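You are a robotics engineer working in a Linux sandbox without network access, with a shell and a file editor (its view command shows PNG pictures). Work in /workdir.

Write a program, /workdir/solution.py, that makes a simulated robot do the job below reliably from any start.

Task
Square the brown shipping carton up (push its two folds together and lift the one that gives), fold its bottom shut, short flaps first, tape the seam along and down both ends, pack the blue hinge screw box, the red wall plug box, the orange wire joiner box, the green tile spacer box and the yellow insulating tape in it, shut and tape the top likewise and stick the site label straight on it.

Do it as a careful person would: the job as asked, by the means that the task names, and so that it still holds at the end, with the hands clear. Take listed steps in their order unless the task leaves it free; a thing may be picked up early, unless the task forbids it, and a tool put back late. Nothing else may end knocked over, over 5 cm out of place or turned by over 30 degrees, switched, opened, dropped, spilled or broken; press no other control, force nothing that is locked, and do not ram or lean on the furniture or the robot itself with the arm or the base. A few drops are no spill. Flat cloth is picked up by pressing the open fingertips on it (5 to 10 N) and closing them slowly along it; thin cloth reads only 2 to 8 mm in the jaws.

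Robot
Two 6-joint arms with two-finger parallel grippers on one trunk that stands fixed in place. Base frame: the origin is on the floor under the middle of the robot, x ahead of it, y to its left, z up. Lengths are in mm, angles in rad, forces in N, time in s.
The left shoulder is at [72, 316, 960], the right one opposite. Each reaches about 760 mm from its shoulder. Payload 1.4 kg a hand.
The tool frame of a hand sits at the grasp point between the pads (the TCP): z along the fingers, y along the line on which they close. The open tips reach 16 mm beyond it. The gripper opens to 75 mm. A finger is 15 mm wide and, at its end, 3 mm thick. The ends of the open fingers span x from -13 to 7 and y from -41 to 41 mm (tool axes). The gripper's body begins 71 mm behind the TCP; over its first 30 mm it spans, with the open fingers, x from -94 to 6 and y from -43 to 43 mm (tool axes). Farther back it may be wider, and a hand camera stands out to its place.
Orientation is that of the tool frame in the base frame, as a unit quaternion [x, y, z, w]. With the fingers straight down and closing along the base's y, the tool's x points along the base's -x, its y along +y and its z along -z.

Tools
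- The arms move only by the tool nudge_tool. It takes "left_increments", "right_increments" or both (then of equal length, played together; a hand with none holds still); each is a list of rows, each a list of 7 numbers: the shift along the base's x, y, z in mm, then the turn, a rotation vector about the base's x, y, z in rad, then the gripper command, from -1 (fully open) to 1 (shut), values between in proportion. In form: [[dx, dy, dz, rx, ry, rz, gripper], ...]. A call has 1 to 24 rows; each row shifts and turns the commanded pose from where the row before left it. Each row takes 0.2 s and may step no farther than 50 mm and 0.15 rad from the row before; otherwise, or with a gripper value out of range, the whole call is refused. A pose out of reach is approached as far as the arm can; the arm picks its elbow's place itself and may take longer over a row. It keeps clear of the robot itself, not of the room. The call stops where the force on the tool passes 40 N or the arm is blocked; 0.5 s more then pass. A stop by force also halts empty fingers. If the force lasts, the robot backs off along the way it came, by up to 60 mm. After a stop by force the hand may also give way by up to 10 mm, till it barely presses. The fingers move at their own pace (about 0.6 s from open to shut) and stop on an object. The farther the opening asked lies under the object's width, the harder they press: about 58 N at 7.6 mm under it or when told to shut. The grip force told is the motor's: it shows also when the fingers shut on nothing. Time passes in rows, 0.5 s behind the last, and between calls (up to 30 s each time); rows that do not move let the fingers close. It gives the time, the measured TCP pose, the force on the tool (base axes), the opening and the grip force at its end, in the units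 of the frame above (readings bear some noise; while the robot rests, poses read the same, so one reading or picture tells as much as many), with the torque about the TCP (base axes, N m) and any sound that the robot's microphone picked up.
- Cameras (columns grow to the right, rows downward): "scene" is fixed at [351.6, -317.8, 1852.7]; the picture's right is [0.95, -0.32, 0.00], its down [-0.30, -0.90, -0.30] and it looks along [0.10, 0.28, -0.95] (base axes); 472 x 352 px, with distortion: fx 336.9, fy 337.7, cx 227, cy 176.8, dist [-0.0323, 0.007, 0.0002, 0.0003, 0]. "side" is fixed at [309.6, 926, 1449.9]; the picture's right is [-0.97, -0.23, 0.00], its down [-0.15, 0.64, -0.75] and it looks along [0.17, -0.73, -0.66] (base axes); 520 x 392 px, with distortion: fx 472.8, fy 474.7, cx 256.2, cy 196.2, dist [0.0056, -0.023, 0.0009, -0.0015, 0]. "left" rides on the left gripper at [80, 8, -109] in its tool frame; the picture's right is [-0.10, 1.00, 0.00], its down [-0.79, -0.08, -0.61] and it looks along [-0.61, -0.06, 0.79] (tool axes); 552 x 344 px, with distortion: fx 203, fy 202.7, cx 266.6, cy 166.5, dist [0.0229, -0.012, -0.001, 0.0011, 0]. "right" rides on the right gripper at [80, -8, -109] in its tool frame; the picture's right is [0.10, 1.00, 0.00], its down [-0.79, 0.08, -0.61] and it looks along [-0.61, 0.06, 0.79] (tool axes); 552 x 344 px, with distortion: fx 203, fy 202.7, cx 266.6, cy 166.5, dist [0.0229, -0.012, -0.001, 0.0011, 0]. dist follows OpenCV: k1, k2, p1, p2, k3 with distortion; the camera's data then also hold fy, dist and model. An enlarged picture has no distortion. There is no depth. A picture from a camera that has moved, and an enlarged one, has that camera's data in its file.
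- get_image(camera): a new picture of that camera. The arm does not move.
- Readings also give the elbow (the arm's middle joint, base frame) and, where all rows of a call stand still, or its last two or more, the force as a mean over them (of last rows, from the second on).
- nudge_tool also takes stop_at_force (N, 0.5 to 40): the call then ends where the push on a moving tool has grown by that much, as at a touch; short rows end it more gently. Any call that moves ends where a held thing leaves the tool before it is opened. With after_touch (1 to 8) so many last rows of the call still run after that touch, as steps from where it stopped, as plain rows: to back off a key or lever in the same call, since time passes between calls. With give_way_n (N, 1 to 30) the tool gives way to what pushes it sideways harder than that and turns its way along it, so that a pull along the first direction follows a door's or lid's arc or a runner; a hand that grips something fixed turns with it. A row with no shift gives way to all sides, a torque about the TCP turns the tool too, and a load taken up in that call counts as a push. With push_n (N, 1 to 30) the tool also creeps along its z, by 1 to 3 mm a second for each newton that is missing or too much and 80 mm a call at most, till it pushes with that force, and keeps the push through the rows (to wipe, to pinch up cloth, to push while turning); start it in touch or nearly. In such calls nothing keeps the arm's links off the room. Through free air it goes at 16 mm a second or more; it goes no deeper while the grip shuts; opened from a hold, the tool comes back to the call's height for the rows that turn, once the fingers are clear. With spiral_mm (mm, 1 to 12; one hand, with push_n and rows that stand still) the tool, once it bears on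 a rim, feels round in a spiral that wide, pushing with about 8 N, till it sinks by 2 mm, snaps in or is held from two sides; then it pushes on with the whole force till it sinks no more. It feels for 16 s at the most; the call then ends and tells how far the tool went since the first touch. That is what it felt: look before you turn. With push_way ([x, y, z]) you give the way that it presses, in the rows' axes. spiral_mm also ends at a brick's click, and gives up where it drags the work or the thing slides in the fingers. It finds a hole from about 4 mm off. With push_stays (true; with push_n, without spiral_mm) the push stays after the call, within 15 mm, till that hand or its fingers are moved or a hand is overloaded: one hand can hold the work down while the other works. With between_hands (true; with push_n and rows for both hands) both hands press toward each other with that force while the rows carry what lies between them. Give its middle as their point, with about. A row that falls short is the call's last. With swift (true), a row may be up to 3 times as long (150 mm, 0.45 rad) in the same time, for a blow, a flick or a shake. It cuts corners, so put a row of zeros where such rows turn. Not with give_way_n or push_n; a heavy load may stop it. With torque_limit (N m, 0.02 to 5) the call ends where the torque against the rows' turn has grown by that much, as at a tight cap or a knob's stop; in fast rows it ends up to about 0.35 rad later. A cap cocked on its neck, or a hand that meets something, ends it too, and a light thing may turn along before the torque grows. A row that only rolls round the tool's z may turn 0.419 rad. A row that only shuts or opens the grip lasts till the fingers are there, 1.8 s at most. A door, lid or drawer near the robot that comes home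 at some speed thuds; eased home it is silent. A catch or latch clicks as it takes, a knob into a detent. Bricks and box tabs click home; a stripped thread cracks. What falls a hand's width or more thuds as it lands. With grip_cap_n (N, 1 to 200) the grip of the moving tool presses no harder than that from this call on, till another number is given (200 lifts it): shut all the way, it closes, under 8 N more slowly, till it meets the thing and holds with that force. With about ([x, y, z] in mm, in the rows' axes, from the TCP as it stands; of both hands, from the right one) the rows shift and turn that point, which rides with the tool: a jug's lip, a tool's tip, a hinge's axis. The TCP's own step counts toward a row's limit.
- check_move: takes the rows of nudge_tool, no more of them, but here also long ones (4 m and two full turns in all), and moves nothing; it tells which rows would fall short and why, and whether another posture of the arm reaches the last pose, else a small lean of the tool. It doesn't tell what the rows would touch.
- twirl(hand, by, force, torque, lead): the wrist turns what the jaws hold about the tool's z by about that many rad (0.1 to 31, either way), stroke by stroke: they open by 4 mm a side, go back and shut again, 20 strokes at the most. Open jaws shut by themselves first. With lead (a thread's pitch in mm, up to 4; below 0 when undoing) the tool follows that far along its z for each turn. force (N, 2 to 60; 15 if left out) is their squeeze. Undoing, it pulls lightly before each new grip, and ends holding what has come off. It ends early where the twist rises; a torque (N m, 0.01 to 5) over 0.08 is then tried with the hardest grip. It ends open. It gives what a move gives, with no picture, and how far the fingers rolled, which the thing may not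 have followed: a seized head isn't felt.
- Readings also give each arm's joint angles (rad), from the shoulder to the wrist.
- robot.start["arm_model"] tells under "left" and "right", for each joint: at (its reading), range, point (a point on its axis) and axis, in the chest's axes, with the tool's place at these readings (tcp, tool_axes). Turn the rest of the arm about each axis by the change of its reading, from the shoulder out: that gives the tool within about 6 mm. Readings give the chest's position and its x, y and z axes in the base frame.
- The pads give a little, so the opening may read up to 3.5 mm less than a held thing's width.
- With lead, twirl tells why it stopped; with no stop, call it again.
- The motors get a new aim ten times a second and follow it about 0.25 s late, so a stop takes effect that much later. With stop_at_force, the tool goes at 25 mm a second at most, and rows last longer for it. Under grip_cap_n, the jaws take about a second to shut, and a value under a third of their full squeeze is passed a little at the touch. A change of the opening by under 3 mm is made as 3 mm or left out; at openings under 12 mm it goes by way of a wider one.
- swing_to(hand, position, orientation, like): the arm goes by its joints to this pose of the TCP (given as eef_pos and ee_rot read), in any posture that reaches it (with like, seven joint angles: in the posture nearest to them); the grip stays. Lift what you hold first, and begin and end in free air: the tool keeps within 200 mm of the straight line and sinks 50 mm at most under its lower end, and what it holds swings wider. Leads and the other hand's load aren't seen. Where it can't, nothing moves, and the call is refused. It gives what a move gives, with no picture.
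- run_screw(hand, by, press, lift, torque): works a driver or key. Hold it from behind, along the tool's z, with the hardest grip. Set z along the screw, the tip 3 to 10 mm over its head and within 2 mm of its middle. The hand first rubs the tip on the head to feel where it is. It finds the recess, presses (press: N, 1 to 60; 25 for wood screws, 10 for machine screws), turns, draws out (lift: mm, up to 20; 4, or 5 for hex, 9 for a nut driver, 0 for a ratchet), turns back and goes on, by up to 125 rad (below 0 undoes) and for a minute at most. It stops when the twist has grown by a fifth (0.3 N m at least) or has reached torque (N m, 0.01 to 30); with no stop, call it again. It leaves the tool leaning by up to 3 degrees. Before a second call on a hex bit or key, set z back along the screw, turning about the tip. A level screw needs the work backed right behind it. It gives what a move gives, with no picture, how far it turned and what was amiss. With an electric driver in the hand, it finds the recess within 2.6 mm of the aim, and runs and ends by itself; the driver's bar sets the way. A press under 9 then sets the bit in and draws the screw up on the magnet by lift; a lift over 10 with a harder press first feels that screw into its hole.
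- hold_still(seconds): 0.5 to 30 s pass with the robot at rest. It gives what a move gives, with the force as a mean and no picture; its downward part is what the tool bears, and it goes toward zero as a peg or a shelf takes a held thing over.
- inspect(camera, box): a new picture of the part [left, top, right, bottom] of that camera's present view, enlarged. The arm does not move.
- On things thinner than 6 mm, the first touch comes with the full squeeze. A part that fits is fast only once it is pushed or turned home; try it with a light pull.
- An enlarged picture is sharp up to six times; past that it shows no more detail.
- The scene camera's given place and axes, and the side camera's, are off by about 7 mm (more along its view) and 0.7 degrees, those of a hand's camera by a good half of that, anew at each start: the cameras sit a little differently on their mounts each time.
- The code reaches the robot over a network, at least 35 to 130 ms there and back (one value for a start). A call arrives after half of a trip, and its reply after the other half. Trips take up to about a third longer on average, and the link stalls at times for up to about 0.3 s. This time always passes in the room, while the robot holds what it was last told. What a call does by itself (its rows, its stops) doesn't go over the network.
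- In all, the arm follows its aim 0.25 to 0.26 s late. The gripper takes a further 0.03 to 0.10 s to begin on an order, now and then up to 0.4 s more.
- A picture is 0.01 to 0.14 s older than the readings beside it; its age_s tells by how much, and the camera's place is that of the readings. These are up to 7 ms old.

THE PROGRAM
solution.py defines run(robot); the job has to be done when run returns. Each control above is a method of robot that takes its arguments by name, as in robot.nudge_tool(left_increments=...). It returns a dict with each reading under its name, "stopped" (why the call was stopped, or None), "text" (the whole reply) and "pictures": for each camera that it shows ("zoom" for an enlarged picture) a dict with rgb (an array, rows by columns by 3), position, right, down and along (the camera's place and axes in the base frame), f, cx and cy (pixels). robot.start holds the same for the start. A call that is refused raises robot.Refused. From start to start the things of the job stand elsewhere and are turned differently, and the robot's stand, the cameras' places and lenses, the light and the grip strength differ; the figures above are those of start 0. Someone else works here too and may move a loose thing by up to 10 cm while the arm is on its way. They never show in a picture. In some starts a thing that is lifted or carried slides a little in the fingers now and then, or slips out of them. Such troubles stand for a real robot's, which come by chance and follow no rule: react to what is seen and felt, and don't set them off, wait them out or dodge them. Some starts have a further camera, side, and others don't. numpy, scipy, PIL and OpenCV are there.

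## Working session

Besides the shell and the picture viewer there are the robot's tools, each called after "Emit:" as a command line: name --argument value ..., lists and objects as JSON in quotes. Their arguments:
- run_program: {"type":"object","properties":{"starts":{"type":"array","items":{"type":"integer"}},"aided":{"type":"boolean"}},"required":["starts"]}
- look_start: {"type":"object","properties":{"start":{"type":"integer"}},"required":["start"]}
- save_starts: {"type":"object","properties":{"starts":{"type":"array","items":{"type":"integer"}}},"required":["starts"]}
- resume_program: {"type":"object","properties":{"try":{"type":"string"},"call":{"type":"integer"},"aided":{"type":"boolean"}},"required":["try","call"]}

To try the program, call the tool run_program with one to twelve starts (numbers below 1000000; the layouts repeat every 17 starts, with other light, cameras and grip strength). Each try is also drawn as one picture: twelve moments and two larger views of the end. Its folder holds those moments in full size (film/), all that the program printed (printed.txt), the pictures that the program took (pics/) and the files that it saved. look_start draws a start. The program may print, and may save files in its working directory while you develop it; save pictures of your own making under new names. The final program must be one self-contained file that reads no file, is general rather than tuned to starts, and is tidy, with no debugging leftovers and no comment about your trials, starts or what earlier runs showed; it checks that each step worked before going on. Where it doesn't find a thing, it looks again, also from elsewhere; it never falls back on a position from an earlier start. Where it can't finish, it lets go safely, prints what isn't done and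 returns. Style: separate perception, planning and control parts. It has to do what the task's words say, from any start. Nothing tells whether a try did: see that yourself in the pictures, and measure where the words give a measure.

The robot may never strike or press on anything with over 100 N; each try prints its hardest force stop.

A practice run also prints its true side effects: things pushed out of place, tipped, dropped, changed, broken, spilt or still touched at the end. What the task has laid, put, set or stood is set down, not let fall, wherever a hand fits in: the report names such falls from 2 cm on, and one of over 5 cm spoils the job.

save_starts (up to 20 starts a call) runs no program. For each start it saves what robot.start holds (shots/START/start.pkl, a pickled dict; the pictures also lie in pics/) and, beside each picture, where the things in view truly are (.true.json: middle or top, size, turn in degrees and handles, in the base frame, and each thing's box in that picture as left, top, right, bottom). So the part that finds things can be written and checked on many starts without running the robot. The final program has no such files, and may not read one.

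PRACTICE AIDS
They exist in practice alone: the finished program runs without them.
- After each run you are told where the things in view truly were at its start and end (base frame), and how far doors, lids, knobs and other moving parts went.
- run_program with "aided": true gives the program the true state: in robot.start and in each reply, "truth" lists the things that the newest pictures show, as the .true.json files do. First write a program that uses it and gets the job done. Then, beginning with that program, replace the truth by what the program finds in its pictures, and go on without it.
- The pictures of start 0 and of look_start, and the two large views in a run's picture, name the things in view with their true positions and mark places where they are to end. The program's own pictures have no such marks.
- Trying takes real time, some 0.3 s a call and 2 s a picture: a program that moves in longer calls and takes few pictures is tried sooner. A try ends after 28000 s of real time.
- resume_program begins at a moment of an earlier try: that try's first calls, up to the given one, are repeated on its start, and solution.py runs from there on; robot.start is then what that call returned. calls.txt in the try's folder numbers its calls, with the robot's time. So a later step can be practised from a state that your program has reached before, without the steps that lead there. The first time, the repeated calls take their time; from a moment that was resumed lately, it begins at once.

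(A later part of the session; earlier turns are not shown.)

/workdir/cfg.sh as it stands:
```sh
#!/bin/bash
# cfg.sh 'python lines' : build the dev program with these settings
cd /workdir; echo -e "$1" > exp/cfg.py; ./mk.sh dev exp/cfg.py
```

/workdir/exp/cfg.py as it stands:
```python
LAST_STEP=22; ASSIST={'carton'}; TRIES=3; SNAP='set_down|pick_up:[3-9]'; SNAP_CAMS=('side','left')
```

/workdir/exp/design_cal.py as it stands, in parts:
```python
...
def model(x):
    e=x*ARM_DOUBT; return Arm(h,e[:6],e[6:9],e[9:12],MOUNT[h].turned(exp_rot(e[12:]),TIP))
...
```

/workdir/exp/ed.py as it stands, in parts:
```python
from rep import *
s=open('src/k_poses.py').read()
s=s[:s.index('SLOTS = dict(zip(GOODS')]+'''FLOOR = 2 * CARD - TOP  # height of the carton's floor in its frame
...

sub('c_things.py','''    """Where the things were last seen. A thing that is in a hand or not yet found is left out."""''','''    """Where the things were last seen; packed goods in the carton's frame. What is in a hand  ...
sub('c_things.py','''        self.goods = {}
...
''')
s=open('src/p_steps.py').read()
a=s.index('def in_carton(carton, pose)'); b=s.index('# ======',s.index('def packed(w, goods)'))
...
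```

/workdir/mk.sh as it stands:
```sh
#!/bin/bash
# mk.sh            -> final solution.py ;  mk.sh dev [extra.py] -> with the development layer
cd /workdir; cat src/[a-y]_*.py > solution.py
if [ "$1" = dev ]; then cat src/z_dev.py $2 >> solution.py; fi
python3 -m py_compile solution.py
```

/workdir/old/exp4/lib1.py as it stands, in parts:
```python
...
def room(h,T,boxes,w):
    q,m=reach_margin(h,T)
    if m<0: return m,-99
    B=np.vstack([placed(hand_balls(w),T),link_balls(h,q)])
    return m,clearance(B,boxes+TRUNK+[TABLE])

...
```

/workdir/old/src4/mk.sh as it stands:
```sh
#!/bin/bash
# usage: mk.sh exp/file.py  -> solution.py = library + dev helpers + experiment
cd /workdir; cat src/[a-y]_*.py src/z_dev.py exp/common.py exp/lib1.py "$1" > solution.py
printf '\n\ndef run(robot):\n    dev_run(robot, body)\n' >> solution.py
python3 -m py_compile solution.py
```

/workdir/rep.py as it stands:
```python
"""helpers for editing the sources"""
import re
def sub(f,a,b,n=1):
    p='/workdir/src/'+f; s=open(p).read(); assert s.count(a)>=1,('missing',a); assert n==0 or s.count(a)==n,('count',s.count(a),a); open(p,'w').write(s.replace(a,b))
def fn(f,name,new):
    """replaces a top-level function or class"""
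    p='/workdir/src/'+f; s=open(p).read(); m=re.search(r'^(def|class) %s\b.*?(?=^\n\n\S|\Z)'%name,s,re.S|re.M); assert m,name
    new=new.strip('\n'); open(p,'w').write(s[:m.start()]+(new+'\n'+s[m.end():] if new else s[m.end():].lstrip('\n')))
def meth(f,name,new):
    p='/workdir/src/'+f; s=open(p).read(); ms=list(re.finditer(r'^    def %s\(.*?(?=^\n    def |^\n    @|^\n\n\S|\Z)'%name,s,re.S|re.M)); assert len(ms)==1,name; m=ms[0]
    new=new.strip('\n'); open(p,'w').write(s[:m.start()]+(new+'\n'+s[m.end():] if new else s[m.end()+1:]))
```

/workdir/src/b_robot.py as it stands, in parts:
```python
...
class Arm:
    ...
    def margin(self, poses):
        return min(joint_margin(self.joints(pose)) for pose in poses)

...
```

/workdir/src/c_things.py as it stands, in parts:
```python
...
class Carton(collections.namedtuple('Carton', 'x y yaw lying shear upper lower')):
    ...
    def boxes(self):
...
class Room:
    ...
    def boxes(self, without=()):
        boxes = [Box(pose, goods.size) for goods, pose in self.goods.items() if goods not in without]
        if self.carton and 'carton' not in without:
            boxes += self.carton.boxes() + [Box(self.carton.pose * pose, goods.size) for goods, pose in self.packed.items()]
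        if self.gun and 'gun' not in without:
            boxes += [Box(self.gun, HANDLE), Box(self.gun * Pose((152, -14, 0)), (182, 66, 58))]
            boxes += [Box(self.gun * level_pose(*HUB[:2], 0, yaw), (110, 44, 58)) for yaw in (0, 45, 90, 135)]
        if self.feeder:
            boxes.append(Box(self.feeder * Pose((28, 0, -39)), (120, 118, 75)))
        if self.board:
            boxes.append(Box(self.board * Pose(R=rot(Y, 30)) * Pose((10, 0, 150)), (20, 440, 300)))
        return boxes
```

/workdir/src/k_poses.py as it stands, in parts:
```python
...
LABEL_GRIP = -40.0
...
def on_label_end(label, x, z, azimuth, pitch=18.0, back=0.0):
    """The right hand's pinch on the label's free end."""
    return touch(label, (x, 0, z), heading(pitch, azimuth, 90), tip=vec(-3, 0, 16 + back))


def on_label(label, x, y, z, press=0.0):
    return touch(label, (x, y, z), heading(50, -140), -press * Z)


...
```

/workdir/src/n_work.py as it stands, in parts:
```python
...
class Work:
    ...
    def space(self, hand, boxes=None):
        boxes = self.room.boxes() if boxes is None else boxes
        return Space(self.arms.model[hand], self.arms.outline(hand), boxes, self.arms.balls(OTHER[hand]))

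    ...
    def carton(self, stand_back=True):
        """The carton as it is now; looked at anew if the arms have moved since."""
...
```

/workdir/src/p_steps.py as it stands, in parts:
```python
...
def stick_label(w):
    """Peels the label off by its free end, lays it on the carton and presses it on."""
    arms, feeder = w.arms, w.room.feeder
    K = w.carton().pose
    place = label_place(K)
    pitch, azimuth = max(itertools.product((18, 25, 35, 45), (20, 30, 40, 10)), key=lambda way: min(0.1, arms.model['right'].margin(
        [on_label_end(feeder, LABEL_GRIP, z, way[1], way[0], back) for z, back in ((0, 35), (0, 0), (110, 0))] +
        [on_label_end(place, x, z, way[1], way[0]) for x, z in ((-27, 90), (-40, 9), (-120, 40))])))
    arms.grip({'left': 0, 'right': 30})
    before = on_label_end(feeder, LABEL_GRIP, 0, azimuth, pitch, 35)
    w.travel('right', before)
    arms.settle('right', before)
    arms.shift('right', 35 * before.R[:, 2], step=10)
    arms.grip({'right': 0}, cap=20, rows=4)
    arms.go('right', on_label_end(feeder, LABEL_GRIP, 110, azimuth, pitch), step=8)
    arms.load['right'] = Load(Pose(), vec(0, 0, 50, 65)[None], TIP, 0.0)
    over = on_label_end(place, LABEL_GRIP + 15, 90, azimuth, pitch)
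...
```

```bash
cd /workdir; cat sheet.py; ./sheet.py 056_start8 's0(01|02|04|06|07|08|10|12|17)' 3 1500; tail -30 runs/056_start8/printed.txt; cat runs/056_start8/log.txt | tail -40 | cut -c1-220
```

```text
#!/usr/bin/env python3
# usage: sheet.py [run|-] [pattern] [cols] [width] -> v/a.png, contact sheet of the snaps of a run
import sys,glob,cv2,numpy as np,os,re
a=sys.argv[1:]+[None]*4
runs=sorted(glob.glob('/workdir/runs/*'),key=lambda s:int(os.path.basename(s).split('_')[0]))
n,_,st=(a[0] or '-').partition('_')
run=runs[-1] if n=='-' else [r for r in runs if int(os.path.basename(r).split('_')[0])==int(n) and (not st or r.split('start')[1]==st)][0]
fs=[f for f in sorted(glob.glob(run+'/s[0-9]*.png')) if re.search(a[1] or '.',os.path.basename(f))]
cols=int(a[2] or 3); W=int(a[3] or 520); H=W*3//4
ims=[]
for f in fs:
    im=cv2.imread(f); k=min(W/im.shape[1],H/im.shape[0]); im=cv2.resize(im,None,fx=k,fy=k,interpolation=cv2.INTER_CUBIC if k>1 else cv2.INTER_AREA)
    g=min(2.0,230/np.percentile(im,99.5)); im=(255*np.clip(im*g/255,0,1)**0.8).astype(np.uint8)
    o=np.zeros((H,W,3),np.uint8); o[:im.shape[0],:im.shape[1]]=im[:H,:W]
    cv2.putText(o,os.path.basename(f)[1:-4],(4,14),0,0.5,(0,255,255),1); ims.append(o)
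while len(ims)%cols: ims.append(ims[0]*0)
cv2.imwrite('/workdir/v/a.png',np.vstack([np.hstack(ims[i:i+cols]) for i in range(0,len(ims),cols)]))
print(run,len(fs))
  #311 t423 nudge L [444.1 189.9 980.9] F[ 0.7 -0.2 -0.6] w0.0 R [ 397.1  -65.7 1020.8] F[ 1.  -0.9  1.2] w0.4
  #312 t424 nudge L [444.1 189.9 980.9] F[-0.2  0.5  0.1] w0.0 R [ 397.7  -64.5 1019.3] F[-1.1 -1.   0.3] w0.4
  #313 t424 nudge L [444.1 189.9 980.9] F[ 0.6 -0.8  0.8] w0.0 R [ 398.6  -63.3 1017.4] F[-0.8  0.1 -0.4] w0.4
  #314 t425 nudge L [444.1 189.9 980.9] F[1.5 0.3 0.5] w0.0 R [ 399.8  -63.8 1019.3] F[-0.1  1.1  0. ] w0.4
LABEL over 0 {'centre': [432.0, -28.0, 988.0], 'yaw': -24.0, 'tilt': 35, 'foot_top_z': [955.0, 1022.0]} [354.0, -23.0, 876.0]
  #316 t427 nudge L [444.1 189.9 980.9] F[ 0.1 -0.4  0.6] w0.0 R [397.3 -64.  992.1] F[ 0.  -0.4  0.9] w0.4
LABEL z55 0 {'centre': [429.0, -28.0, 962.0], 'yaw': -24.0, 'tilt': 34, 'foot_top_z': [929.0, 995.0]} [354.0, -23.0, 876.0]
  #318 t428 nudge L [444.1 189.9 980.9] F[0.5 0.6 1.2] w0.0 R [393.2 -69.9 974.4] F[0.6 0.5 1.5] w0.4
LABEL z38 0 {'centre': [425.0, -28.0, 953.0], 'yaw': -24.0, 'tilt': 24, 'foot_top_z': [929.0, 978.0]} [354.0, -23.0, 876.0]
  #320 t430 nudge L [444.1 189.9 980.9] F[ 0.7  0.3 -0.6] w0.0 R [392.6 -75.9 955.3] F[-3.   0.7  0.3] w0.4
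LABEL z20 0 {'centre': [424.0, -31.0, 944.0], 'yaw': -24.0, 'tilt': 14, 'foot_top_z': [929.0, 959.0]} [354.0, -23.0, 876.0]
  #322 t431 nudge L [444.1 189.9 980.9] F[ 1.1 -0.2  0.2] w0.0 R [392.6 -76.2 948.2] F[-0.7 -0.2  1.1] w0.4
LABEL down 0 {'centre': [424.0, -31.0, 940.0], 'yaw': -24.0, 'tilt': 10, 'foot_top_z': [929.0, 952.0]} [354.0, -23.0, 876.0]
   travel left clear 64 -> 36 margin 0.95
  #324 t434 nudge L [431.4  26.4 984.3] F[ 4.2 -2.2  1.2] w0.0 R [392.5 -76.3 948.2] F[0.5 0.  1.2] w0.4
  #325 t437 nudge L [427.6  26.4 962.7] F[-0.8  0.4 -0.7] w0.0 R [392.8 -76.3 948.2] F[-0.5 -0.2  0.4] w0.4
  #326 t440 nudge L [420.1   8.7 965.5] F[-0.7  0.9 -0.9] w0.0 R [392.9 -76.5 948.2] F[-0.6 -0.1  0.4] w0.4
  #327 t442 nudge L [401.8  -1.5 944.9] F[-1.1  1.3 15. ] w0.0 R [393.  -76.7 947.9] F[1.4 1.  0.7] w0.4
LABEL hold 0 {'centre': [424.0, -32.0, 940.0], 'yaw': -24.0, 'tilt': 10, 'foot_top_z': [929.0, 952.0]} [354.0, -23.0, 876.0]
  #329 t444 nudge L [401.4  -2.6 944.8] F[-1.   0.9 12.6] w0.0 R [393.1 -76.7 948.1] F[0.  0.4 0.6] w14.4
LABEL open 0 {'centre': [424.0, -34.0, 937.0], 'yaw': -24.0, 'tilt': 6, 'foot_top_z': [929.0, 945.0]} [354.0, -24.0, 876.0]
  #331 t446 nudge L [401.5  -2.7 944.8] F[-1.5  1.7 12.9] w0.0 R [387.2 -88.5 947.7] F[ 1.2  0.  -0.5] w14.3
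LABEL out 0 {'centre': [424.0, -34.0, 934.0], 'yaw': -24.0, 'tilt': 5, 'foot_top_z': [929.0, 940.0]} [354.0, -24.0, 876.0]
  #333 t447 nudge L [401.5  -2.7 944.8] F[-0.7  2.4 11.8] w0.0 R [ 380.9 -101.7  947.2] F[ 0.9  1.5 -0.8] w14.4
LABEL out 0 {'centre': [424.0, -35.0, 934.0], 'yaw': -24.0, 'tilt': 5, 'foot_top_z': [929.0, 940.0]} [354.0, -24.0, 876.0]
  #335 t448 nudge L [401.5  -2.7 944.8] F[-0.2  1.7 13.2] w0.0 R [ 373.3 -115.2  947. ] F[0.9 0.8 0.8] w14.4
LABEL out 0 {'centre': [424.0, -35.0, 934.0], 'yaw': -24.0, 'tilt': 5, 'foot_top_z': [929.0, 940.0]} [354.0, -24.0, 876.0]
  #337 t450 nudge L [401.5  -2.7 944.8] F[-1.2  2.4 12.3] w0.0 R [ 366.9 -128.4  946.5] F[1.2 0.9 0.6] w14.3
LABEL out 0 {'centre': [424.0, -35.0, 934.0], 'yaw': -24.0, 'tilt': 5, 'foot_top_z': [929.0, 940.0]} [354.0, -24.0, 876.0]
  #339 t452 nudge L [401.5  -2.7 944.8] F[-1.6  1.3 12.8] w0.0 R [ 356.8 -147.9  969.7] F[0.  0.6 0. ] w14.4
LABEL away 0 {'centre': [424.0, -34.0, 933.0], 'yaw': -24.0, 'tilt': 4, 'foot_top_z': [929.0, 937.0]} [354.0, -24.0, 876.0]
  #341 t453 nudge L [410.5  -9.2 963.4] F[-2.7  2.7 -1.2] w0.0 R [ 356.4 -148.4  970.1] F[ 0.7  0.  -1.1] w14.4
  #342 t456 nudge L [402.3 -26.7 968.3] F[-2.2  2.2 -1.6] w0.0 R [ 356.5 -148.4  970.2] F[ 0.3  0.3 -0.4] w14.4
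LABEL p-12 0 {'centre': [424.0, -34.0, 929.0], 'yaw': -24.0, 'tilt': 0, 'foot_top_z': [929.0, 930.0]} [354.0, -24.0, 876.0]
  #344 t460 nudge L [394.5 -41.1 963.9] F[-1.6  0.6 -1.9] w0.0 R [ 356.6 -148.4  970.3] F[ 0.1  0.6 -0.1] w14.4
LABEL p-30 0 {'centre': [425.0, -34.0, 929.0], 'yaw': -24.0, 'tilt': 0, 'foot_top_z': [929.0, 930.0]} [355.0, -24.0, 876.0]
  #346 t463 nudge L [387.4 -57.5 969.4] F[-1.5  2.1 -0.6] w0.0 R [ 356.6 -148.5  970.4] F[ 0.8 -0.2 -0.1] w14.4
LABEL p-48 0 {'centre': [425.0, -34.0, 929.0], 'yaw': -24.0, 'tilt': 0, 'foot_top_z': [929.0, 929.0]} [354.0, -24.0, 876.0]
  #348 t465 nudge L [ 430.9   28.5 1019.2] F[-0.7 -0.5 -2.1] w0.0 R [ 356.7 -148.5  970.5] F[-0.2 -0.5 -0.4] w14.4
LABEL end 0 {'centre': [425.0, -34.0, 929.0], 'yaw': -24.0, 'tilt': 0, 'foot_top_z': [929.0, 929.0]} [354.0, -24.0, 876.0]Traceback (most recent call last):
  File "/workdir/./sheet.py", line 7, in <module>
    run=runs[-1] if n=='-' else [r for r in runs if int(os.path.basename(r).split('_')[0])==int(n) and (not st or r.split('start')[1]==st)][0]
                                ~~~~~~~~~~~~~~~~~~~~~~~~~~~~~~~~~~~~~~~~~~~~~~~~~~~~~~~~~~~~~~~~~~~~~~~~~~~~~~~~~~~~~~~~~~~~~~~~~~~~~~~~~~~^^^
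IndexError: list index out of range
```

View /workdir/v/a.png

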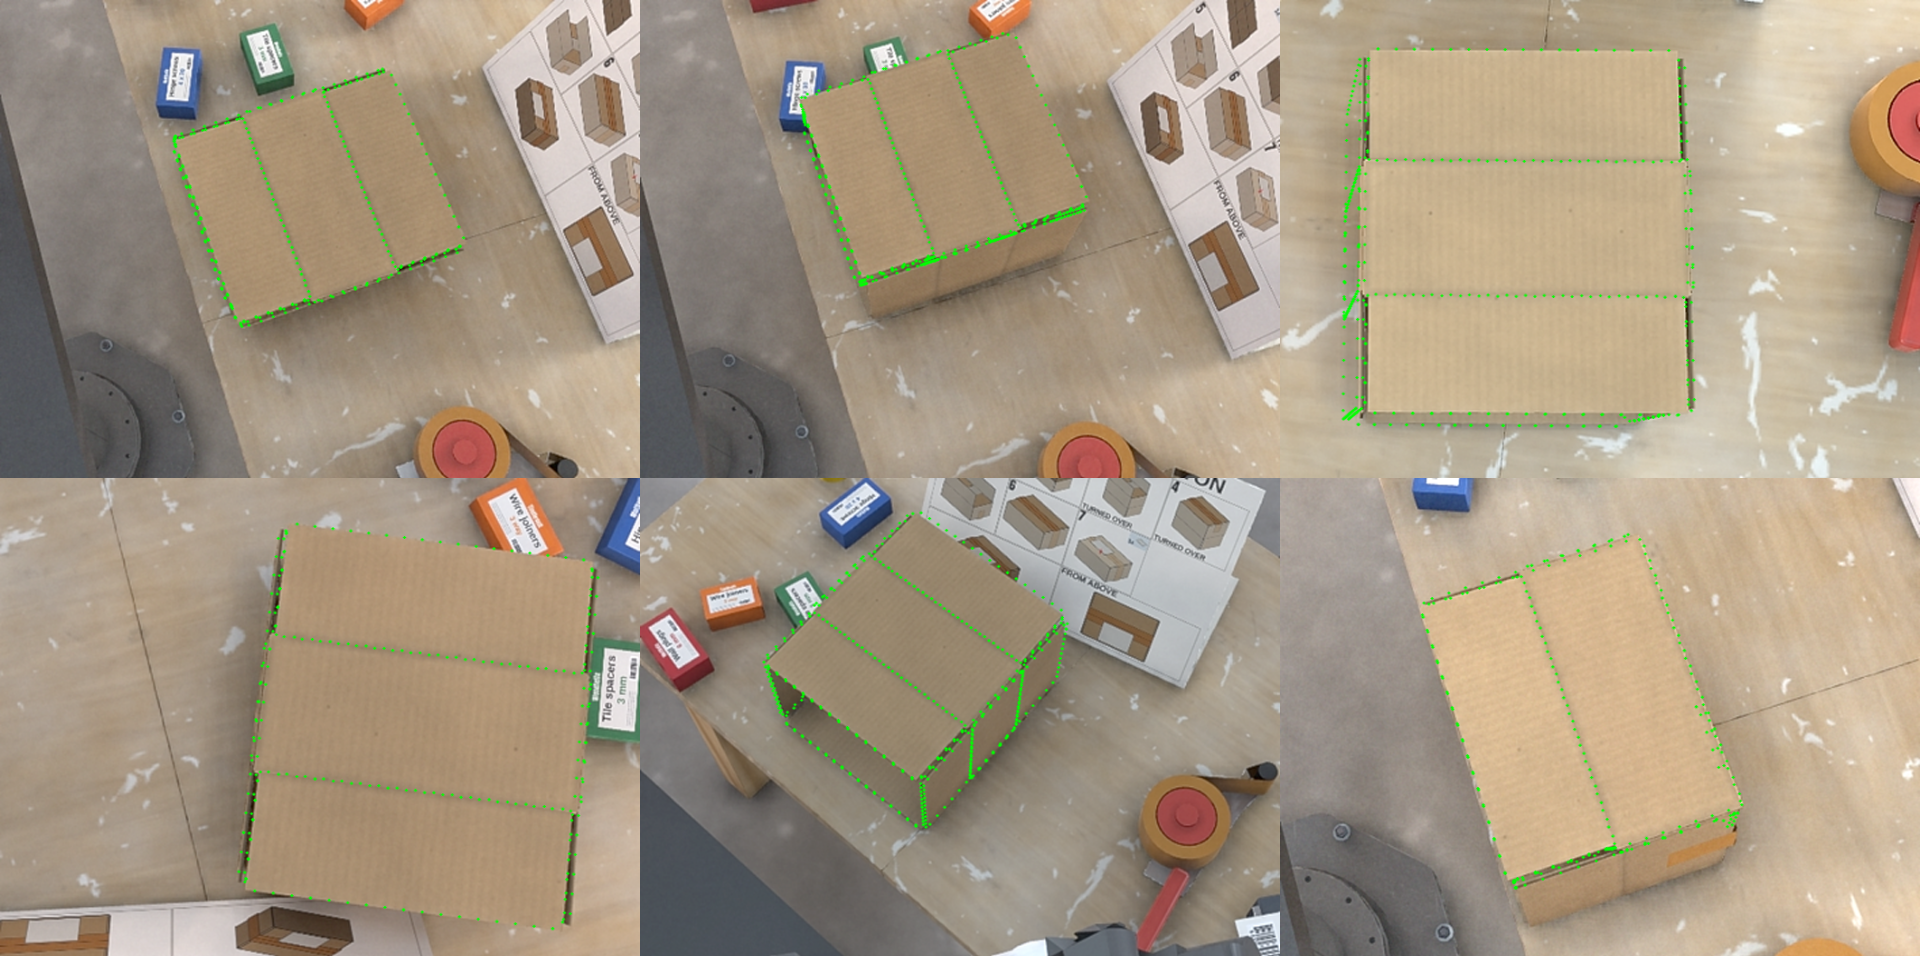

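```bash
cd /workdir; python3 - <<'E'
from rep import *
sub('p_steps.py','''    pitch, azimuth = max(itertools.product((18, 25, 35, 45), (20, 30, 40, 10)), key=lambda way: min(0.1, arms.model['right'].margin(
        [on_label_end(feeder, LABEL_GRIP, z, way[1], way[0], back) for z, back in ((0, 35), (0, 0), (110, 0))] +
        [on_label_end(place, x, z, way[1], way[0]) for x, z in ((-27, 90), (-40, 9), (-120, 40))])))
''','''    pitch, azimuth = label_approach(w.space('right', w.room.boxes(without=('feeder', 'carton'))), feeder, place)
''')
sub('c_things.py','''        if self.feeder:
''','''        if self.feeder and 'feeder' not in without:
''')
sub('k_poses.py','''def on_label(label, x''','''def label_approach(space, feeder, place):
    """The pitch and the azimuth of the right hand that leave it room and reach at the feeder and at the carton."""
    def ease(way):
        pitch, azimuth = way
        poses = [on_label_end(feeder, LABEL_GRIP, z, azimuth, pitch, back) for z, back in ((0, 35), (0, 0), (110, 0))]
        poses += [on_label_end(place, x, z, azimuth, pitch) for x, z in ((-27, 90), (-40, 9), (-120, 40))]
        return min(space.ease(pose, 12) for pose in poses) - (pitch - 18) / 5 - abs(azimuth) / 20

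    return max(itertools.product((18, 22, 26, 30, 35, 45), range(-40, 51, 10)), key=ease)


def on_label(label, x''')
E
cat > /tmp/x.py <<'E'
_la=label_approach
def label_approach(*a):
    r=_la(*a); NOTES.append('way %s'%(r,)); return r
E
export OMP_NUM_THREADS=1; ./dry.py -s 26 26 -x /tmp/x.py
```

```text
26 way (26, 10) L0
26 way (22, 10) L1
26 way (18, 0) L2 L4 L8 L9 L12
26 way (22, 0) L3
26 way (18, 10) L5 L11 L13 L15 L16
26 way (35, 10) L6 L14
26 way (26, 0) L7
26 way (30, 10) L10
calls/robot s/cpu 0:16/43/1 1:16/43/1 2:16/42/1
```

```bash
cd /workdir; ./cfg.sh "LAST_STEP=26; ASSIST={'carton'}; TRIES=1; RENUMBER=19; SNAP='stick_label|tape_.*half'; SNAP_CAMS=('side',)"
```

```text
(no output)
```

Emit:
resume_program --try "066_start0" --call 459 --aided true

```text
start 0: the program ran to its end; ended at 1122 s after 172 calls; force stops 0; side effects: none; picture: runs/067_start0/film.png
truly, at the start (base frame, mm): brown shipping carton middle [520.0, 100.0, 742.0], turned -90.0 degrees; blue hinge screw box middle [398.0, 312.0, 759.0], turned 68.0 degrees; brown shipping carton inside top [475.0, 100.0, 828.0], turned -90.0 degrees; red wall plug box middle [418.0, 500.0, 760.0], turned -6.0 degrees; orange wire joiner box middle [703.0, 355.0, 758.0], turned -160.0 degrees; green tile spacer box middle [525.0, 311.0, 757.0], turned -90.0 degrees; yellow insulating tape middle [632.0, 482.0, 749.0], turned -110.0 degrees; site label middle [440.0, -415.0, 815.0], turned -90.0 degrees; brown shipping carton back bottom flap middle [426.0, -70.0, 752.0], turned to 0.0 degrees (shut 90.0, open 0.0); brown shipping carton right bottom flap middle [430.0, -105.0, 745.0], turned to -0.0 degrees (shut 90.0, open 0.0); brown shipping carton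 front bottom flap middle [426.0, 100.0, 742.0], turned to 0.0 degrees (shut 90.0, open 0.0); brown shipping carton left bottom flap middle [430.0, 135.0, 749.0], turned to 0.0 degrees (shut 90.0, open 0.0); brown shipping carton back wall middle [520.0, -70.0, 752.0], turned to 178.0 degrees (shut 90.0, open 0.0); brown shipping carton left wall middle [520.0, 135.0, 749.0], turned to 2.0 degrees (shut 90.0, open 0.0); brown shipping carton back top flap middle [614.0, -70.0, 752.0], turned to 0.0 degrees (shut 90.0, open 0.0); brown shipping carton front top flap middle [614.0, 100.0, 742.0], turned to 0.0 degrees (shut 90.0, open 0.0)
truly, at the end (base frame, mm): brown shipping carton middle [530.0, -14.0, 792.0], turned -88.0 degrees; blue hinge screw box middle [493.0, -88.0, 766.0], turned -90.0 degrees; red wall plug box middle [416.0, -85.0, 767.0], turned -86.0 degrees; orange wire joiner box middle [484.0, 11.0, 764.0], turned 94.0 degrees; green tile spacer box middle [409.0, 12.0, 764.0], turned -86.0 degrees; yellow insulating tape middle [456.0, -82.0, 796.0], turned 162.0 degrees; site label middle [440.0, -416.0, 815.0], turned -90.0 degrees; brown shipping carton right wall middle [448.0, -141.0, 792.0], turned to 88.8 degrees (shut 90.0, open 0.0); red tape gun middle [546.0, -300.0, 769.0], turned 2.0 degrees; brown shipping carton right top flap middle [446.0, -97.0, 839.0], turned to 90.0 degrees (shut 90.0, open 0.0); label feeder middle [466.0, -415.0, 777.0], turned -90.0 degrees; brown shipping carton right bottom flap middle [446.0, -97.0, 745.0], turned to 89.7 degrees (shut 90.0, open 0.0); brown shipping carton front top flap middle [487.0, -16.0, 843.0], turned to 90.2 degrees (shut 90.0, open 0.0); brown shipping carton back top flap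 middle [400.0, -22.0, 843.0], turned to 90.3 degrees (shut 90.0, open 0.0); brown shipping carton back wall middle [357.0, -23.0, 792.0], turned to 91.2 degrees (shut 90.0, open 0.0); brown shipping carton front bottom flap middle [487.0, -16.0, 742.0], turned to 90.0 degrees (shut 90.0, open 0.0)
truly, parts that move: brown shipping carton back bottom flap turns from 90 (shut) to 0 (open) degrees: 0 at the start, 0 to 90.2 on the way, 90 at the end; brown shipping carton right bottom flap turns from 90 (shut) to 0 (open) degrees: -0 at the start, -0 to 89.9 on the way, 89.7 at the end; brown shipping carton front bottom flap turns from 90 (shut) to 0 (open) degrees: 0 at the start, 0 to 90.2 on the way, 90 at the end; brown shipping carton left bottom flap turns from 90 (shut) to 0 (open) degrees: 0 at the start, 0 to 89.9 on the way, 89.7 at the end; brown shipping carton back wall turns from 90 (shut) to 0 (open) degrees: 178 at the start, 91.1 to 178 on the way, 91.2 at the end; brown shipping carton left wall turns from 90 (shut) to 0 (open) degrees: 2 at the start, 2 to 88.9 on the way, 88.8 at the end; brown shipping carton back top flap turns from 90 (shut) to 0 (open) degrees: 0 at the start, -0.7 to 90.3 on the way, 90.3 at the end; brown shipping carton front top flap turns from 90 (shut) to 0 (open) degrees: 0 at the start, -0.1 to 90.3 on the way, 90.2 at the end
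gave up at 25 taping the top taping the top did not work
```

```bash
cd /workdir; ./lg 067 19 26 | cut -c1-200 | grep -v "stand_back\|carton:" | head -150
```

```text
##### 067_start0
== 19 setting the carton in place (resume at 459, t=801)
#460 take_by_end_walls:1 L(286 510 1064) e(-2 0 0) F(0 0 0) w0.0 R(289 -513 1066) e(2 3 -1) F(-1 0 0) w0.0 | S(444 -10) y-1.0 s2 (1 1 0 -1)
#461 take_by_end_walls:3 L(449 142 836) e(2 0 5) F(0 0 0) w0.0
#462 take_by_end_walls:3 R(448 -165 830) e(4 -1 -1) F(0 0 1) w0.0
#463 take_by_end_walls:4 L(444 112 835) e(-3 0 5) F(-1 6 2) w0.0 R(445 -135 832) e(1 -1 1) F(-2 -7 0) w0.0
#464 put_on_site:10 L(436 137 831) e(-3 -1 0) F(0 -1 0) w0.0 R(440 -167 829) e(1 1 -2) F(-1 0 0) w0.0 | S(442 -10) y-1.0 s2 (1 1 0 -1)
   SEEN S(445 -10) y-0.6 s2 (1 2 0 -1)  TRUE S(442 -10) y-1.0 s2 (1 1 0 -1) fits (1.11 1.10) 2 1.11
== 20 folding the top's left flap (resume at 466, t=826)
#468 fold_short_flap:6 L(448 138 921) e(1 3 5) F(0 1 2) w0.0
#469 fold_short_flap:7 R(446 -161 830) e(3 -3 2) F(-1 -1 1) w0.0
#470 fold_short_flap:10 L(444 41 826) e(-4 -6 5) F(1 -1 2) w0.0 R(444 -136 830) e(1 -2 2) F(-1 1 0) w0.0 | S(443 -9) y-1.0 s2 (1 1 107 -1)
#471 fold_short_flap:10 L(438 48 810) e(-10 0 -11) F(-2 0 2) w0.0 R(444 -136 830) e(1 -2 2) F(-1 0 0) w0.0 | S(443 -9) y-1.0 s2 (1 1 122 -1)
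#472 fold_short_flap:11 L(447 69 905) e(0 -1 1) F(2 0 0) w0.0 R(443 -157 825) e(0 1 -3) F(-1 0 1) w0.0 | S(443 -9) y-1.0 s2 (1 1 62 -1)
   SEEN S(445 -9) y-0.5 s2 (1 2 63 -1)  TRUE S(443 -9) y-1.0 s2 (1 1 62 -1) fits (1.14 1.12 1.04) 3 1.14
== 22 folding the top's right flap (resume at 474, t=852)
#476 fold_short_flap:6 R(448 -157 916) e(4 -2 -1) F(-1 0 1) w0.0
#477 fold_short_flap:7 L(447 140 831) e(1 1 4) F(0 0 2) w0.0
#478 fold_short_flap:10 L(443 114 831) e(-2 0 3) F(0 1 0) w0.0 R(446 -62 825) e(-1 5 4) F(-3 0 3) w0.0 | S(443 -9) y-1.0 s2 (1 1 62 105)
#479 fold_short_flap:10 L(443 114 831) e(-2 0 3) F(0 1 0) w0.0 R(446 -64 817) e(-1 3 -4) F(-2 0 5) w0.0 | S(443 -9) y-1.0 s2 (1 1 62 112)
#480 fold_short_flap:11 L(444 139 827) e(-2 0 -1) F(0 0 0) w0.0 R(446 -88 902) e(1 1 -2) F(1 0 1) w0.0 | S(443 -9) y-1.0 s2 (1 1 62 58)
   SEEN S(445 -11) y-0.5 s2 (0 1 62 59)  TRUE S(443 -9) y-1.0 s2 (1 1 62 58) fits (1.17 1.17 1.06) 3 1.17
== 24 folding the top's long flaps (resume at 482, t=878)
#484 fold_long_flaps:6 L(287 512 1064) e(0 2 0) F(1 0 -1) w33.9 R(290 -514 1065) e(3 1 -2) F(0 -1 0) w0.0
#485 fold_long_flaps:7 R(397 57 907) e(2 0 4) F(0 0 2) w0.0
#486 fold_long_flaps:8 L(528 127 927) e(-2 2 3) F(0 0 0) w33.9
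#487 fold_long_flaps:10 L(530 76 903) e(0 1 2) F(4 1 0) w33.9 R(393 59 845) e(-2 2 -5) F(-1 2 4) w0.0 | S(439 -18) y3.0 s2 (-1 1 86 92)
#488 fold_long_flaps:11 L(525 75 901) e(-5 0 0) F(0 -1 0) w3.0 | S(440 -16) y1.0 s2 (-1 0 86 92)
#489 fold_long_flaps:13 L(491 74 886) e(-6 -1 -2) F(0 -1 10) w3.2 | S(440 -18) y2.0 s1 (-1 36 87 92)
#490 fold_long_flaps:14 R(399 -52 906) e(4 0 -2) F(1 0 0) w0.0 | S(440 -18) y2.0 s1 (-1 36 87 84)
#491 fold_long_flaps:15 L(474 72 866) e(-6 -3 0) F(-1 2 9) w3.0 | S(440 -18) y2.0 s1 (-1 65 89 88)
#492 fold_long_flaps:17 R(491 -45 893) e(0 -2 1) F(-4 -1 0) w0.0
#493 fold_long_flaps:18 R(491 -49 866) e(9 -6 -6) F(2 1 4) w0.0 | S(440 -18) y2.0 s1 (-1 66 89 88)
#494 fold_long_flaps:20 L(476 73 866) e(-4 -2 -1) F(0 1 0) w16.2
#495 fold_long_flaps:21 L(457 132 879) e(1 -2 1) F(2 -1 -1) w16.2
#496 fold_long_flaps:27 R(485 -51 842) e(9 -8 -5) F(2 0 14) w0.0 | S(440 -18) y2.0 s1 (-1 90 90 90)
#497 fold_long_flaps:30 L(456 132 880) e(0 -2 2) F(0 0 0) w0.0
#498 fold_long_flaps:31 L(340 -18 926) e(0 0 4) F(0 0 0) w0.0
#499 fold_long_flaps:32 L(354 -17 922) e(-4 1 0) F(-2 1 0) w0.0 | S(440 -18) y2.0 s1 (1 90 90 90)
#500 fold_long_flaps:33 L(424 14 851) e(-3 2 -1) F(0 -1 9) w0.0 | S(440 -18) y2.0 s1 (90 90 90 90)
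#501 fold_long_flaps:34 L(399 -2 913) e(1 0 1) F(0 0 0) w0.0 R(508 -42 902) e(2 1 0) F(-5 0 -1) w0.0 | S(440 -18) y2.0 s1 (47 53 88 88)
   SEEN S(442 -17) y1.7 s1 (48 52 89 64)  TRUE S(440 -18) y2.0 s1 (47 53 88 88) fits (1.17 0.94 0.95 0.74) 4 1.17
== 25 taping the top (resume at 503, t=935)
#505 sight_gun:2 R(290 -514 1068) e(3 2 1) F(0 0 1) w75.0
#506 sight_gun:10 R(436 -316 871) e(4 -1 1) F(-4 0 -1) w75.0
#508 sight_gun:10 R(409 -323 869) e(4 -2 -1) F(3 -1 0) w75.0
#510 sight_gun:5 L(87 502 1013) e(2 2 1) F(0 -2 -1) w0.0
#511 sight_gun:5 R(84 -512 1012) e(3 -1 0) F(1 -2 2) w75.0
#519 sight_gun:10 R(404 -328 872) e(0 -5 2) F(-3 0 0) w75.0
#521 grip_gun:2 R(405 -327 870) e(2 -3 0) F(0 0 0) w33.0
#522 grip_gun:3 R(408 -327 790) e(4 -2 2) F(0 0 1) w33.0
#523 grip_gun:4 R(403 -326 785) e(3 -2 0) F(1 0 -1) w33.0
#524 grip_gun:4 R(402 -325 786) e(1 -2 -3) F(0 1 0) w33.0
#525 grip_gun:4 R(404 -324 788) e(2 -1 -3) F(-2 -1 -1) w33.0
#526 grip_gun:5 R(408 -324 760) e(6 -1 7) F(0 1 4) w32.8
   !! TROUBLE at grip_gun:6 the fingers do not get down round the tape gun's handle
#527 wait:1
#528 recover:5 R(407 -315 760) e(5 8 7) F(1 3 3) w47.7
#529 recover:6 L(284 509 1063) e(-3 -1 -1) F(2 1 0) w0.0
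#530 recover:6 R(291 -516 1061) e(4 -1 -6) F(2 0 0) w47.8
#531 sight_gun:2 R(291 -516 1063) e(3 -1 -4) F(0 1 0) w74.9
#532 sight_gun:10 R(405 -325 873) e(1 0 3) F(-2 0 -1) w74.9
#534 grip_gun:2 R(405 -324 871) e(1 1 1) F(0 0 0) w31.8
#535 grip_gun:3 R(407 -324 791) e(3 -1 3) F(0 -1 1) w31.8
#536 grip_gun:4 R(404 -324 787) e(3 -2 2) F(2 -1 0) w31.8
#537 grip_gun:4 R(403 -324 787) e(2 -2 1) F(1 0 0) w31.8
#538 grip_gun:4 R(403 -324 787) e(1 -2 0) F(0 0 -1) w31.8
#539 grip_gun:5 R(406 -322 756) e(4 0 7) F(0 0 2) w31.8
   !! TROUBLE at grip_gun:6 the fingers do not get down round the tape gun's handle
#540 wait:1
#541 recover:5 R(406 -315 757) e(4 7 8) F(0 2 5) w46.6
#542 recover:6 R(290 -516 1063) e(3 -1 -3) F(1 0 1) w46.7
#543 sight_gun:2 R(290 -516 1065) e(3 0 -2) F(-1 0 -1) w74.9
#544 sight_gun:10 R(405 -322 873) e(1 1 3) F(-1 0 0) w74.9
#546 grip_gun:2 R(405 -322 870) e(1 2 0) F(-2 0 0) w31.8
#547 grip_gun:3 R(407 -323 791) e(3 1 3) F(0 0 0) w31.8
#548 grip_gun:4 R(405 -323 788) e(3 1 3) F(2 1 1) w31.8
#549 grip_gun:5 R(406 -323 756) e(3 1 9) F(0 3 6) w31.7
#550 grip_gun:7 R(407 -322 753) e(6 2 11) F(0 2 6) w31.7
#551 grip_gun:7 R(407 -322 752) e(8 4 13) F(0 3 8) w31.5
#552 grip_gun:7 R(407 -321 751) e(9 7 13) F(-1 4 8) w31.5
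#553 grip_gun:8 R(407 -324 748) e(10 4 11) F(1 2 5) w22.1
#554 take_gun:5 R(432 -318 970) e(-116 -9 -111) F(1 0 -2) w22.1
#555 take_gun:5 R(542 -310 1034) e(-7 -1 -47) F(1 0 -3) w22.1
#556 take_gun:6 R(542 -310 1034) e(-6 -1 -47) F(0 0 -4) w21.8
   SEEN S(441 -18) y1.8 s1 (48 53 88 64)  TRUE S(440 -18) y2.0 s1 (47 53 88 88) fits (1.18) 1 1.18
#562 tape_right_half:4 L(287 509 1064) e(-1 -1 0) F(-1 -1 0) w60.2
#563 tape_right_half:5 L(488 67 964) e(3 5 3) F(-1 1 2) w60.2
#565 tape_right_half:7 L(476 66 870) e(-9 4 -7) F(-8 4 20) w58.9 | S(440 -18) y2.0 s1 (88 90 90 88)
#567 tape_right_half:9 R(458 -155 1058) e(2 0 -6) F(2 0 -2) w21.8
#569 tape_right_half:10 R(455 -158 1037) e(-1 -3 -4) F(0 -1 2) w21.8 | S(440 -18) y2.0 s1 (90 90 90 88) heard: rip
#571 tape_right_half:11 R(459 -306 1017) e(-1 2 -9) F(0 1 2) w21.8 heard: rip, rip, rip
#573 tape_right_half:12 R(463 -367 960) e(1 -1 0) F(1 1 -3) w21.8
#575 tape_right_half:13 R(460 -360 958) e(-2 1 -2) F(1 -8 -4) w21.8 heard: rip
#577 tape_right_half:14 R(462 -359 927) e(0 1 2) F(-1 -7 -1) w21.8
#579 tape_right_half:15 R(462 -326 1139) e(1 -2 -6) F(-1 1 -6) w21.8 heard: snap
#581 tape_right_half:16 L(483 62 933) e(-2 0 -4) F(0 0 -2) w60.2 | S(440 -18) y2.0 s1 (90 90 90 90)
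#583 rest_gun:1 R(489 -400 1107) e(2 0 -4) F(1 0 -2) w21.8
   SEEN S(442 -18) y1.8 s1 (90 90 90 90)  TRUE S(440 -18) y2.0 s1 (90 90 90 90) fits (1.13 0.91) 2 1.13
#588 tape_left_half:5 L(384 -23 909) e(-2 0 3) F(1 0 0) w60.2
#590 tape_left_half:6 L(374 -9 868) e(-12 14 -9) F(-12 5 25) w58.6 | S(442 -19) y2.0 s1 (90 90 90 90)
#592 tape_left_half:8 R(439 160 1046) e(1 -3 1) F(-2 -7 -7) w21.8
#594 tape_left_half:9 L(374 -8 866) e(-12 15 -10) F(-11 1 24) w58.6
#596 tape_left_half:10 R(439 133 1042) e(1 -7 -2) F(2 11 -2) w21.9
#598 tape_left_half:11 R(440 132 1073) e(2 -8 -3) F(-2 4 -5) w21.9
#600 tape_left_half:12 R(449 83 1107) e(1 0 -4) F(2 2 -3) w21.8
#602 tape_left_half:13 R(460 24 1099) e(2 0 -4) F(1 1 -3) w21.8
#604 tape_left_half:14 R(457 20 1090) e(-1 -5 -4) F(-1 -2 2) w21.8
#606 tape_left_half:15 R(461 -69 1088) e(-1 3 -5) F(2 2 4) w21.8
#608 tape_left_half:16 R(457 -281 1139) e(-1 -2 -2) F(-1 1 -7) w21.8
#610 tape_left_half:17 L(385 -19 914) e(-1 4 -2) F(0 0 -3) w60.2 | S(443 -19) y2.0 s1 (90 90 90 90)
#612 rest_gun:1 R(486 -402 1111) e(0 -2 -1) F(0 1 -4) w21.8
#615 put_gun_back:5 R(636 -304 1045) e(-3 -1 -6) F(-4 0 -4) w21.8
#616 put_gun_back:7 R(638 -305 989) e(-1 -1 -1) F(0 0 0) w21.8
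#617 put_gun_back:8 R(639 -305 989) e(0 -1 -1) F(0 0 -1) w22.1
#618 put_gun_back:9 R(446 -320 786) e(6 -6 26) F(-3 -1 -2) w22.4
#619 put_gun_back:9 R(443 -320 764) e(2 -7 5) F(-2 0 1) w22.1
#620 put_gun_back:15 R(443 -318 764) e(3 -5 5) F(0 0 1) w32.2
#621 put_gun_back:16 R(439 -317 846) e(-1 -3 -3) F(-1 0 -1) w32.2
#622 sight_gun:2 R(439 -316 850) e(-1 -3 0) F(-1 0 -1) w74.7
#623 sight_gun:10 R(431 -317 868) e(-1 -3 -2) F(1 0 0) w74.7
   SEEN S(446 -19) y1.9 s1 (90 90 90 90)  TRUE S(443 -19) y2.0 s1 (90 90 90 90) fits (1.15) 1 1.15
#629 <genexpr>:0 R(478 -251 852) e(1 -3 5) F(1 -1 1) w74.7
GAVE UP taping the top did not work
```

View /workdir/runs/067_start0/film.png

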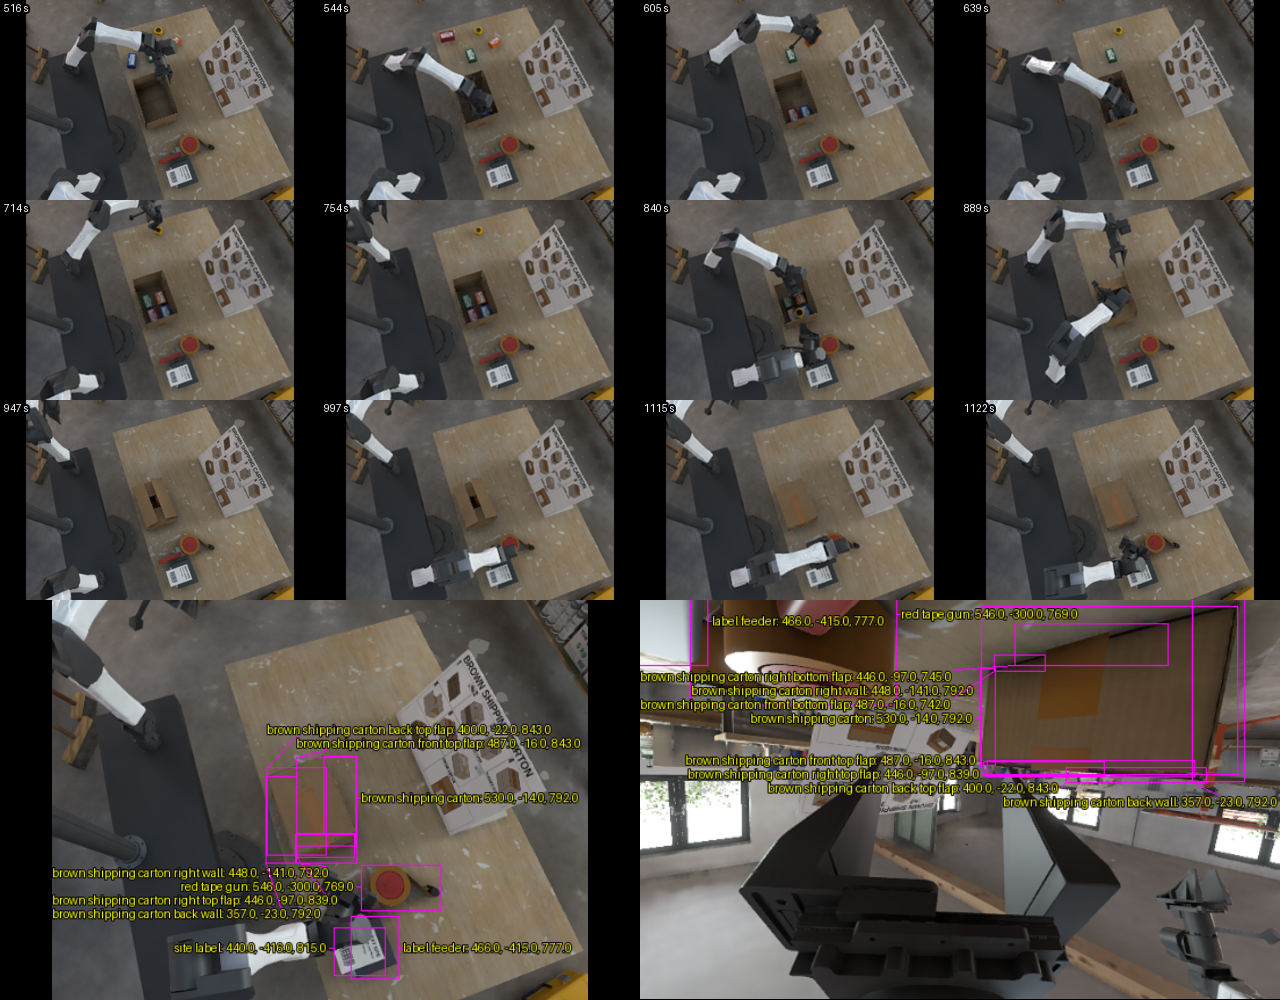

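```bash
cd /workdir; ls runs/067_start0 | grep -v "^ck" | tr '\n' ' '; ./sheet.py 067 's05(27|40|70|72|76|78|97|99)|s06(05|07)' 3 640; cat pv.py | head -30
```

```text
calls.txt film film.png hist.pkl log.txt p0467_views_scene.pkl p0475_views_scene.pkl p0483_views_scene.pkl p0504_views_scene.pkl p0507_sight_gun_right.pkl p0509_sight_gun_right.pkl p0512_survey_scene.pkl p0513_survey_scene.pkl p0514_survey_scene.pkl p0515_survey_scene.pkl p0516_survey_scene.pkl p0517_survey_scene.pkl p0518_survey_scene.pkl p0520_sight_gun_right.pkl p0533_sight_gun_right.pkl p0545_sight_gun_right.pkl p0557_held_gun_right.pkl p0558_held_gun_right.pkl p0559_views_scene.pkl p0560_held_gun_right.pkl p0561_held_gun_right.pkl p0585_views_scene.pkl p0586_held_gun_right.pkl p0587_held_gun_right.pkl p0613_held_gun_right.pkl p0614_held_gun_right.pkl p0624_sight_gun_right.pkl p0627_views_scene.pkl p0628_<genexpr>_scene.pkl p0630_<genexpr>_right.pkl p0631_<genexpr>_scene.pkl pics printed.txt s0564_tape_right_half-5_side.png s0566_tape_right_half-7_side.png s0568_tape_right_half-9_side.png s0570_tape_right_half-10_side.png s0572_tape_right_half-11_side.png s0574_tape_right_half-12_side.png s0576_tape_right_half-13_side.png s0578_tape_right_half-14_side.png s0580_tape_right_half-15_side.png s0582_tape_right_half-16_side.png s0589_tape_left_half-5_side.png s0591_tape_left_half-6_side.png s0593_tape_left_half-8_side.png s0595_tape_left_half-9_side.png s0597_tape_left_half-10_side.png s0599_tape_left_half-11_side.png s0601_tape_left_half-12_side.png s0603_tape_left_half-13_side.png s0605_tape_left_half-14_side.png s0607_tape_left_half-15_side.png s0609_tape_left_half-16_side.png s0611_tape_left_half-17_side.png solution.py /workdir/runs/067_start0 8
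exec(open('/workdir/exp/offline.py').read())
P=pics(sys.argv[1],sys.argv[2]); print([os.path.basename(p['file']) for p in P])
show(grid([cv2.resize(bright(p['view'].rgb),(520,350)) for p in P],int(sys.argv[3])))
```

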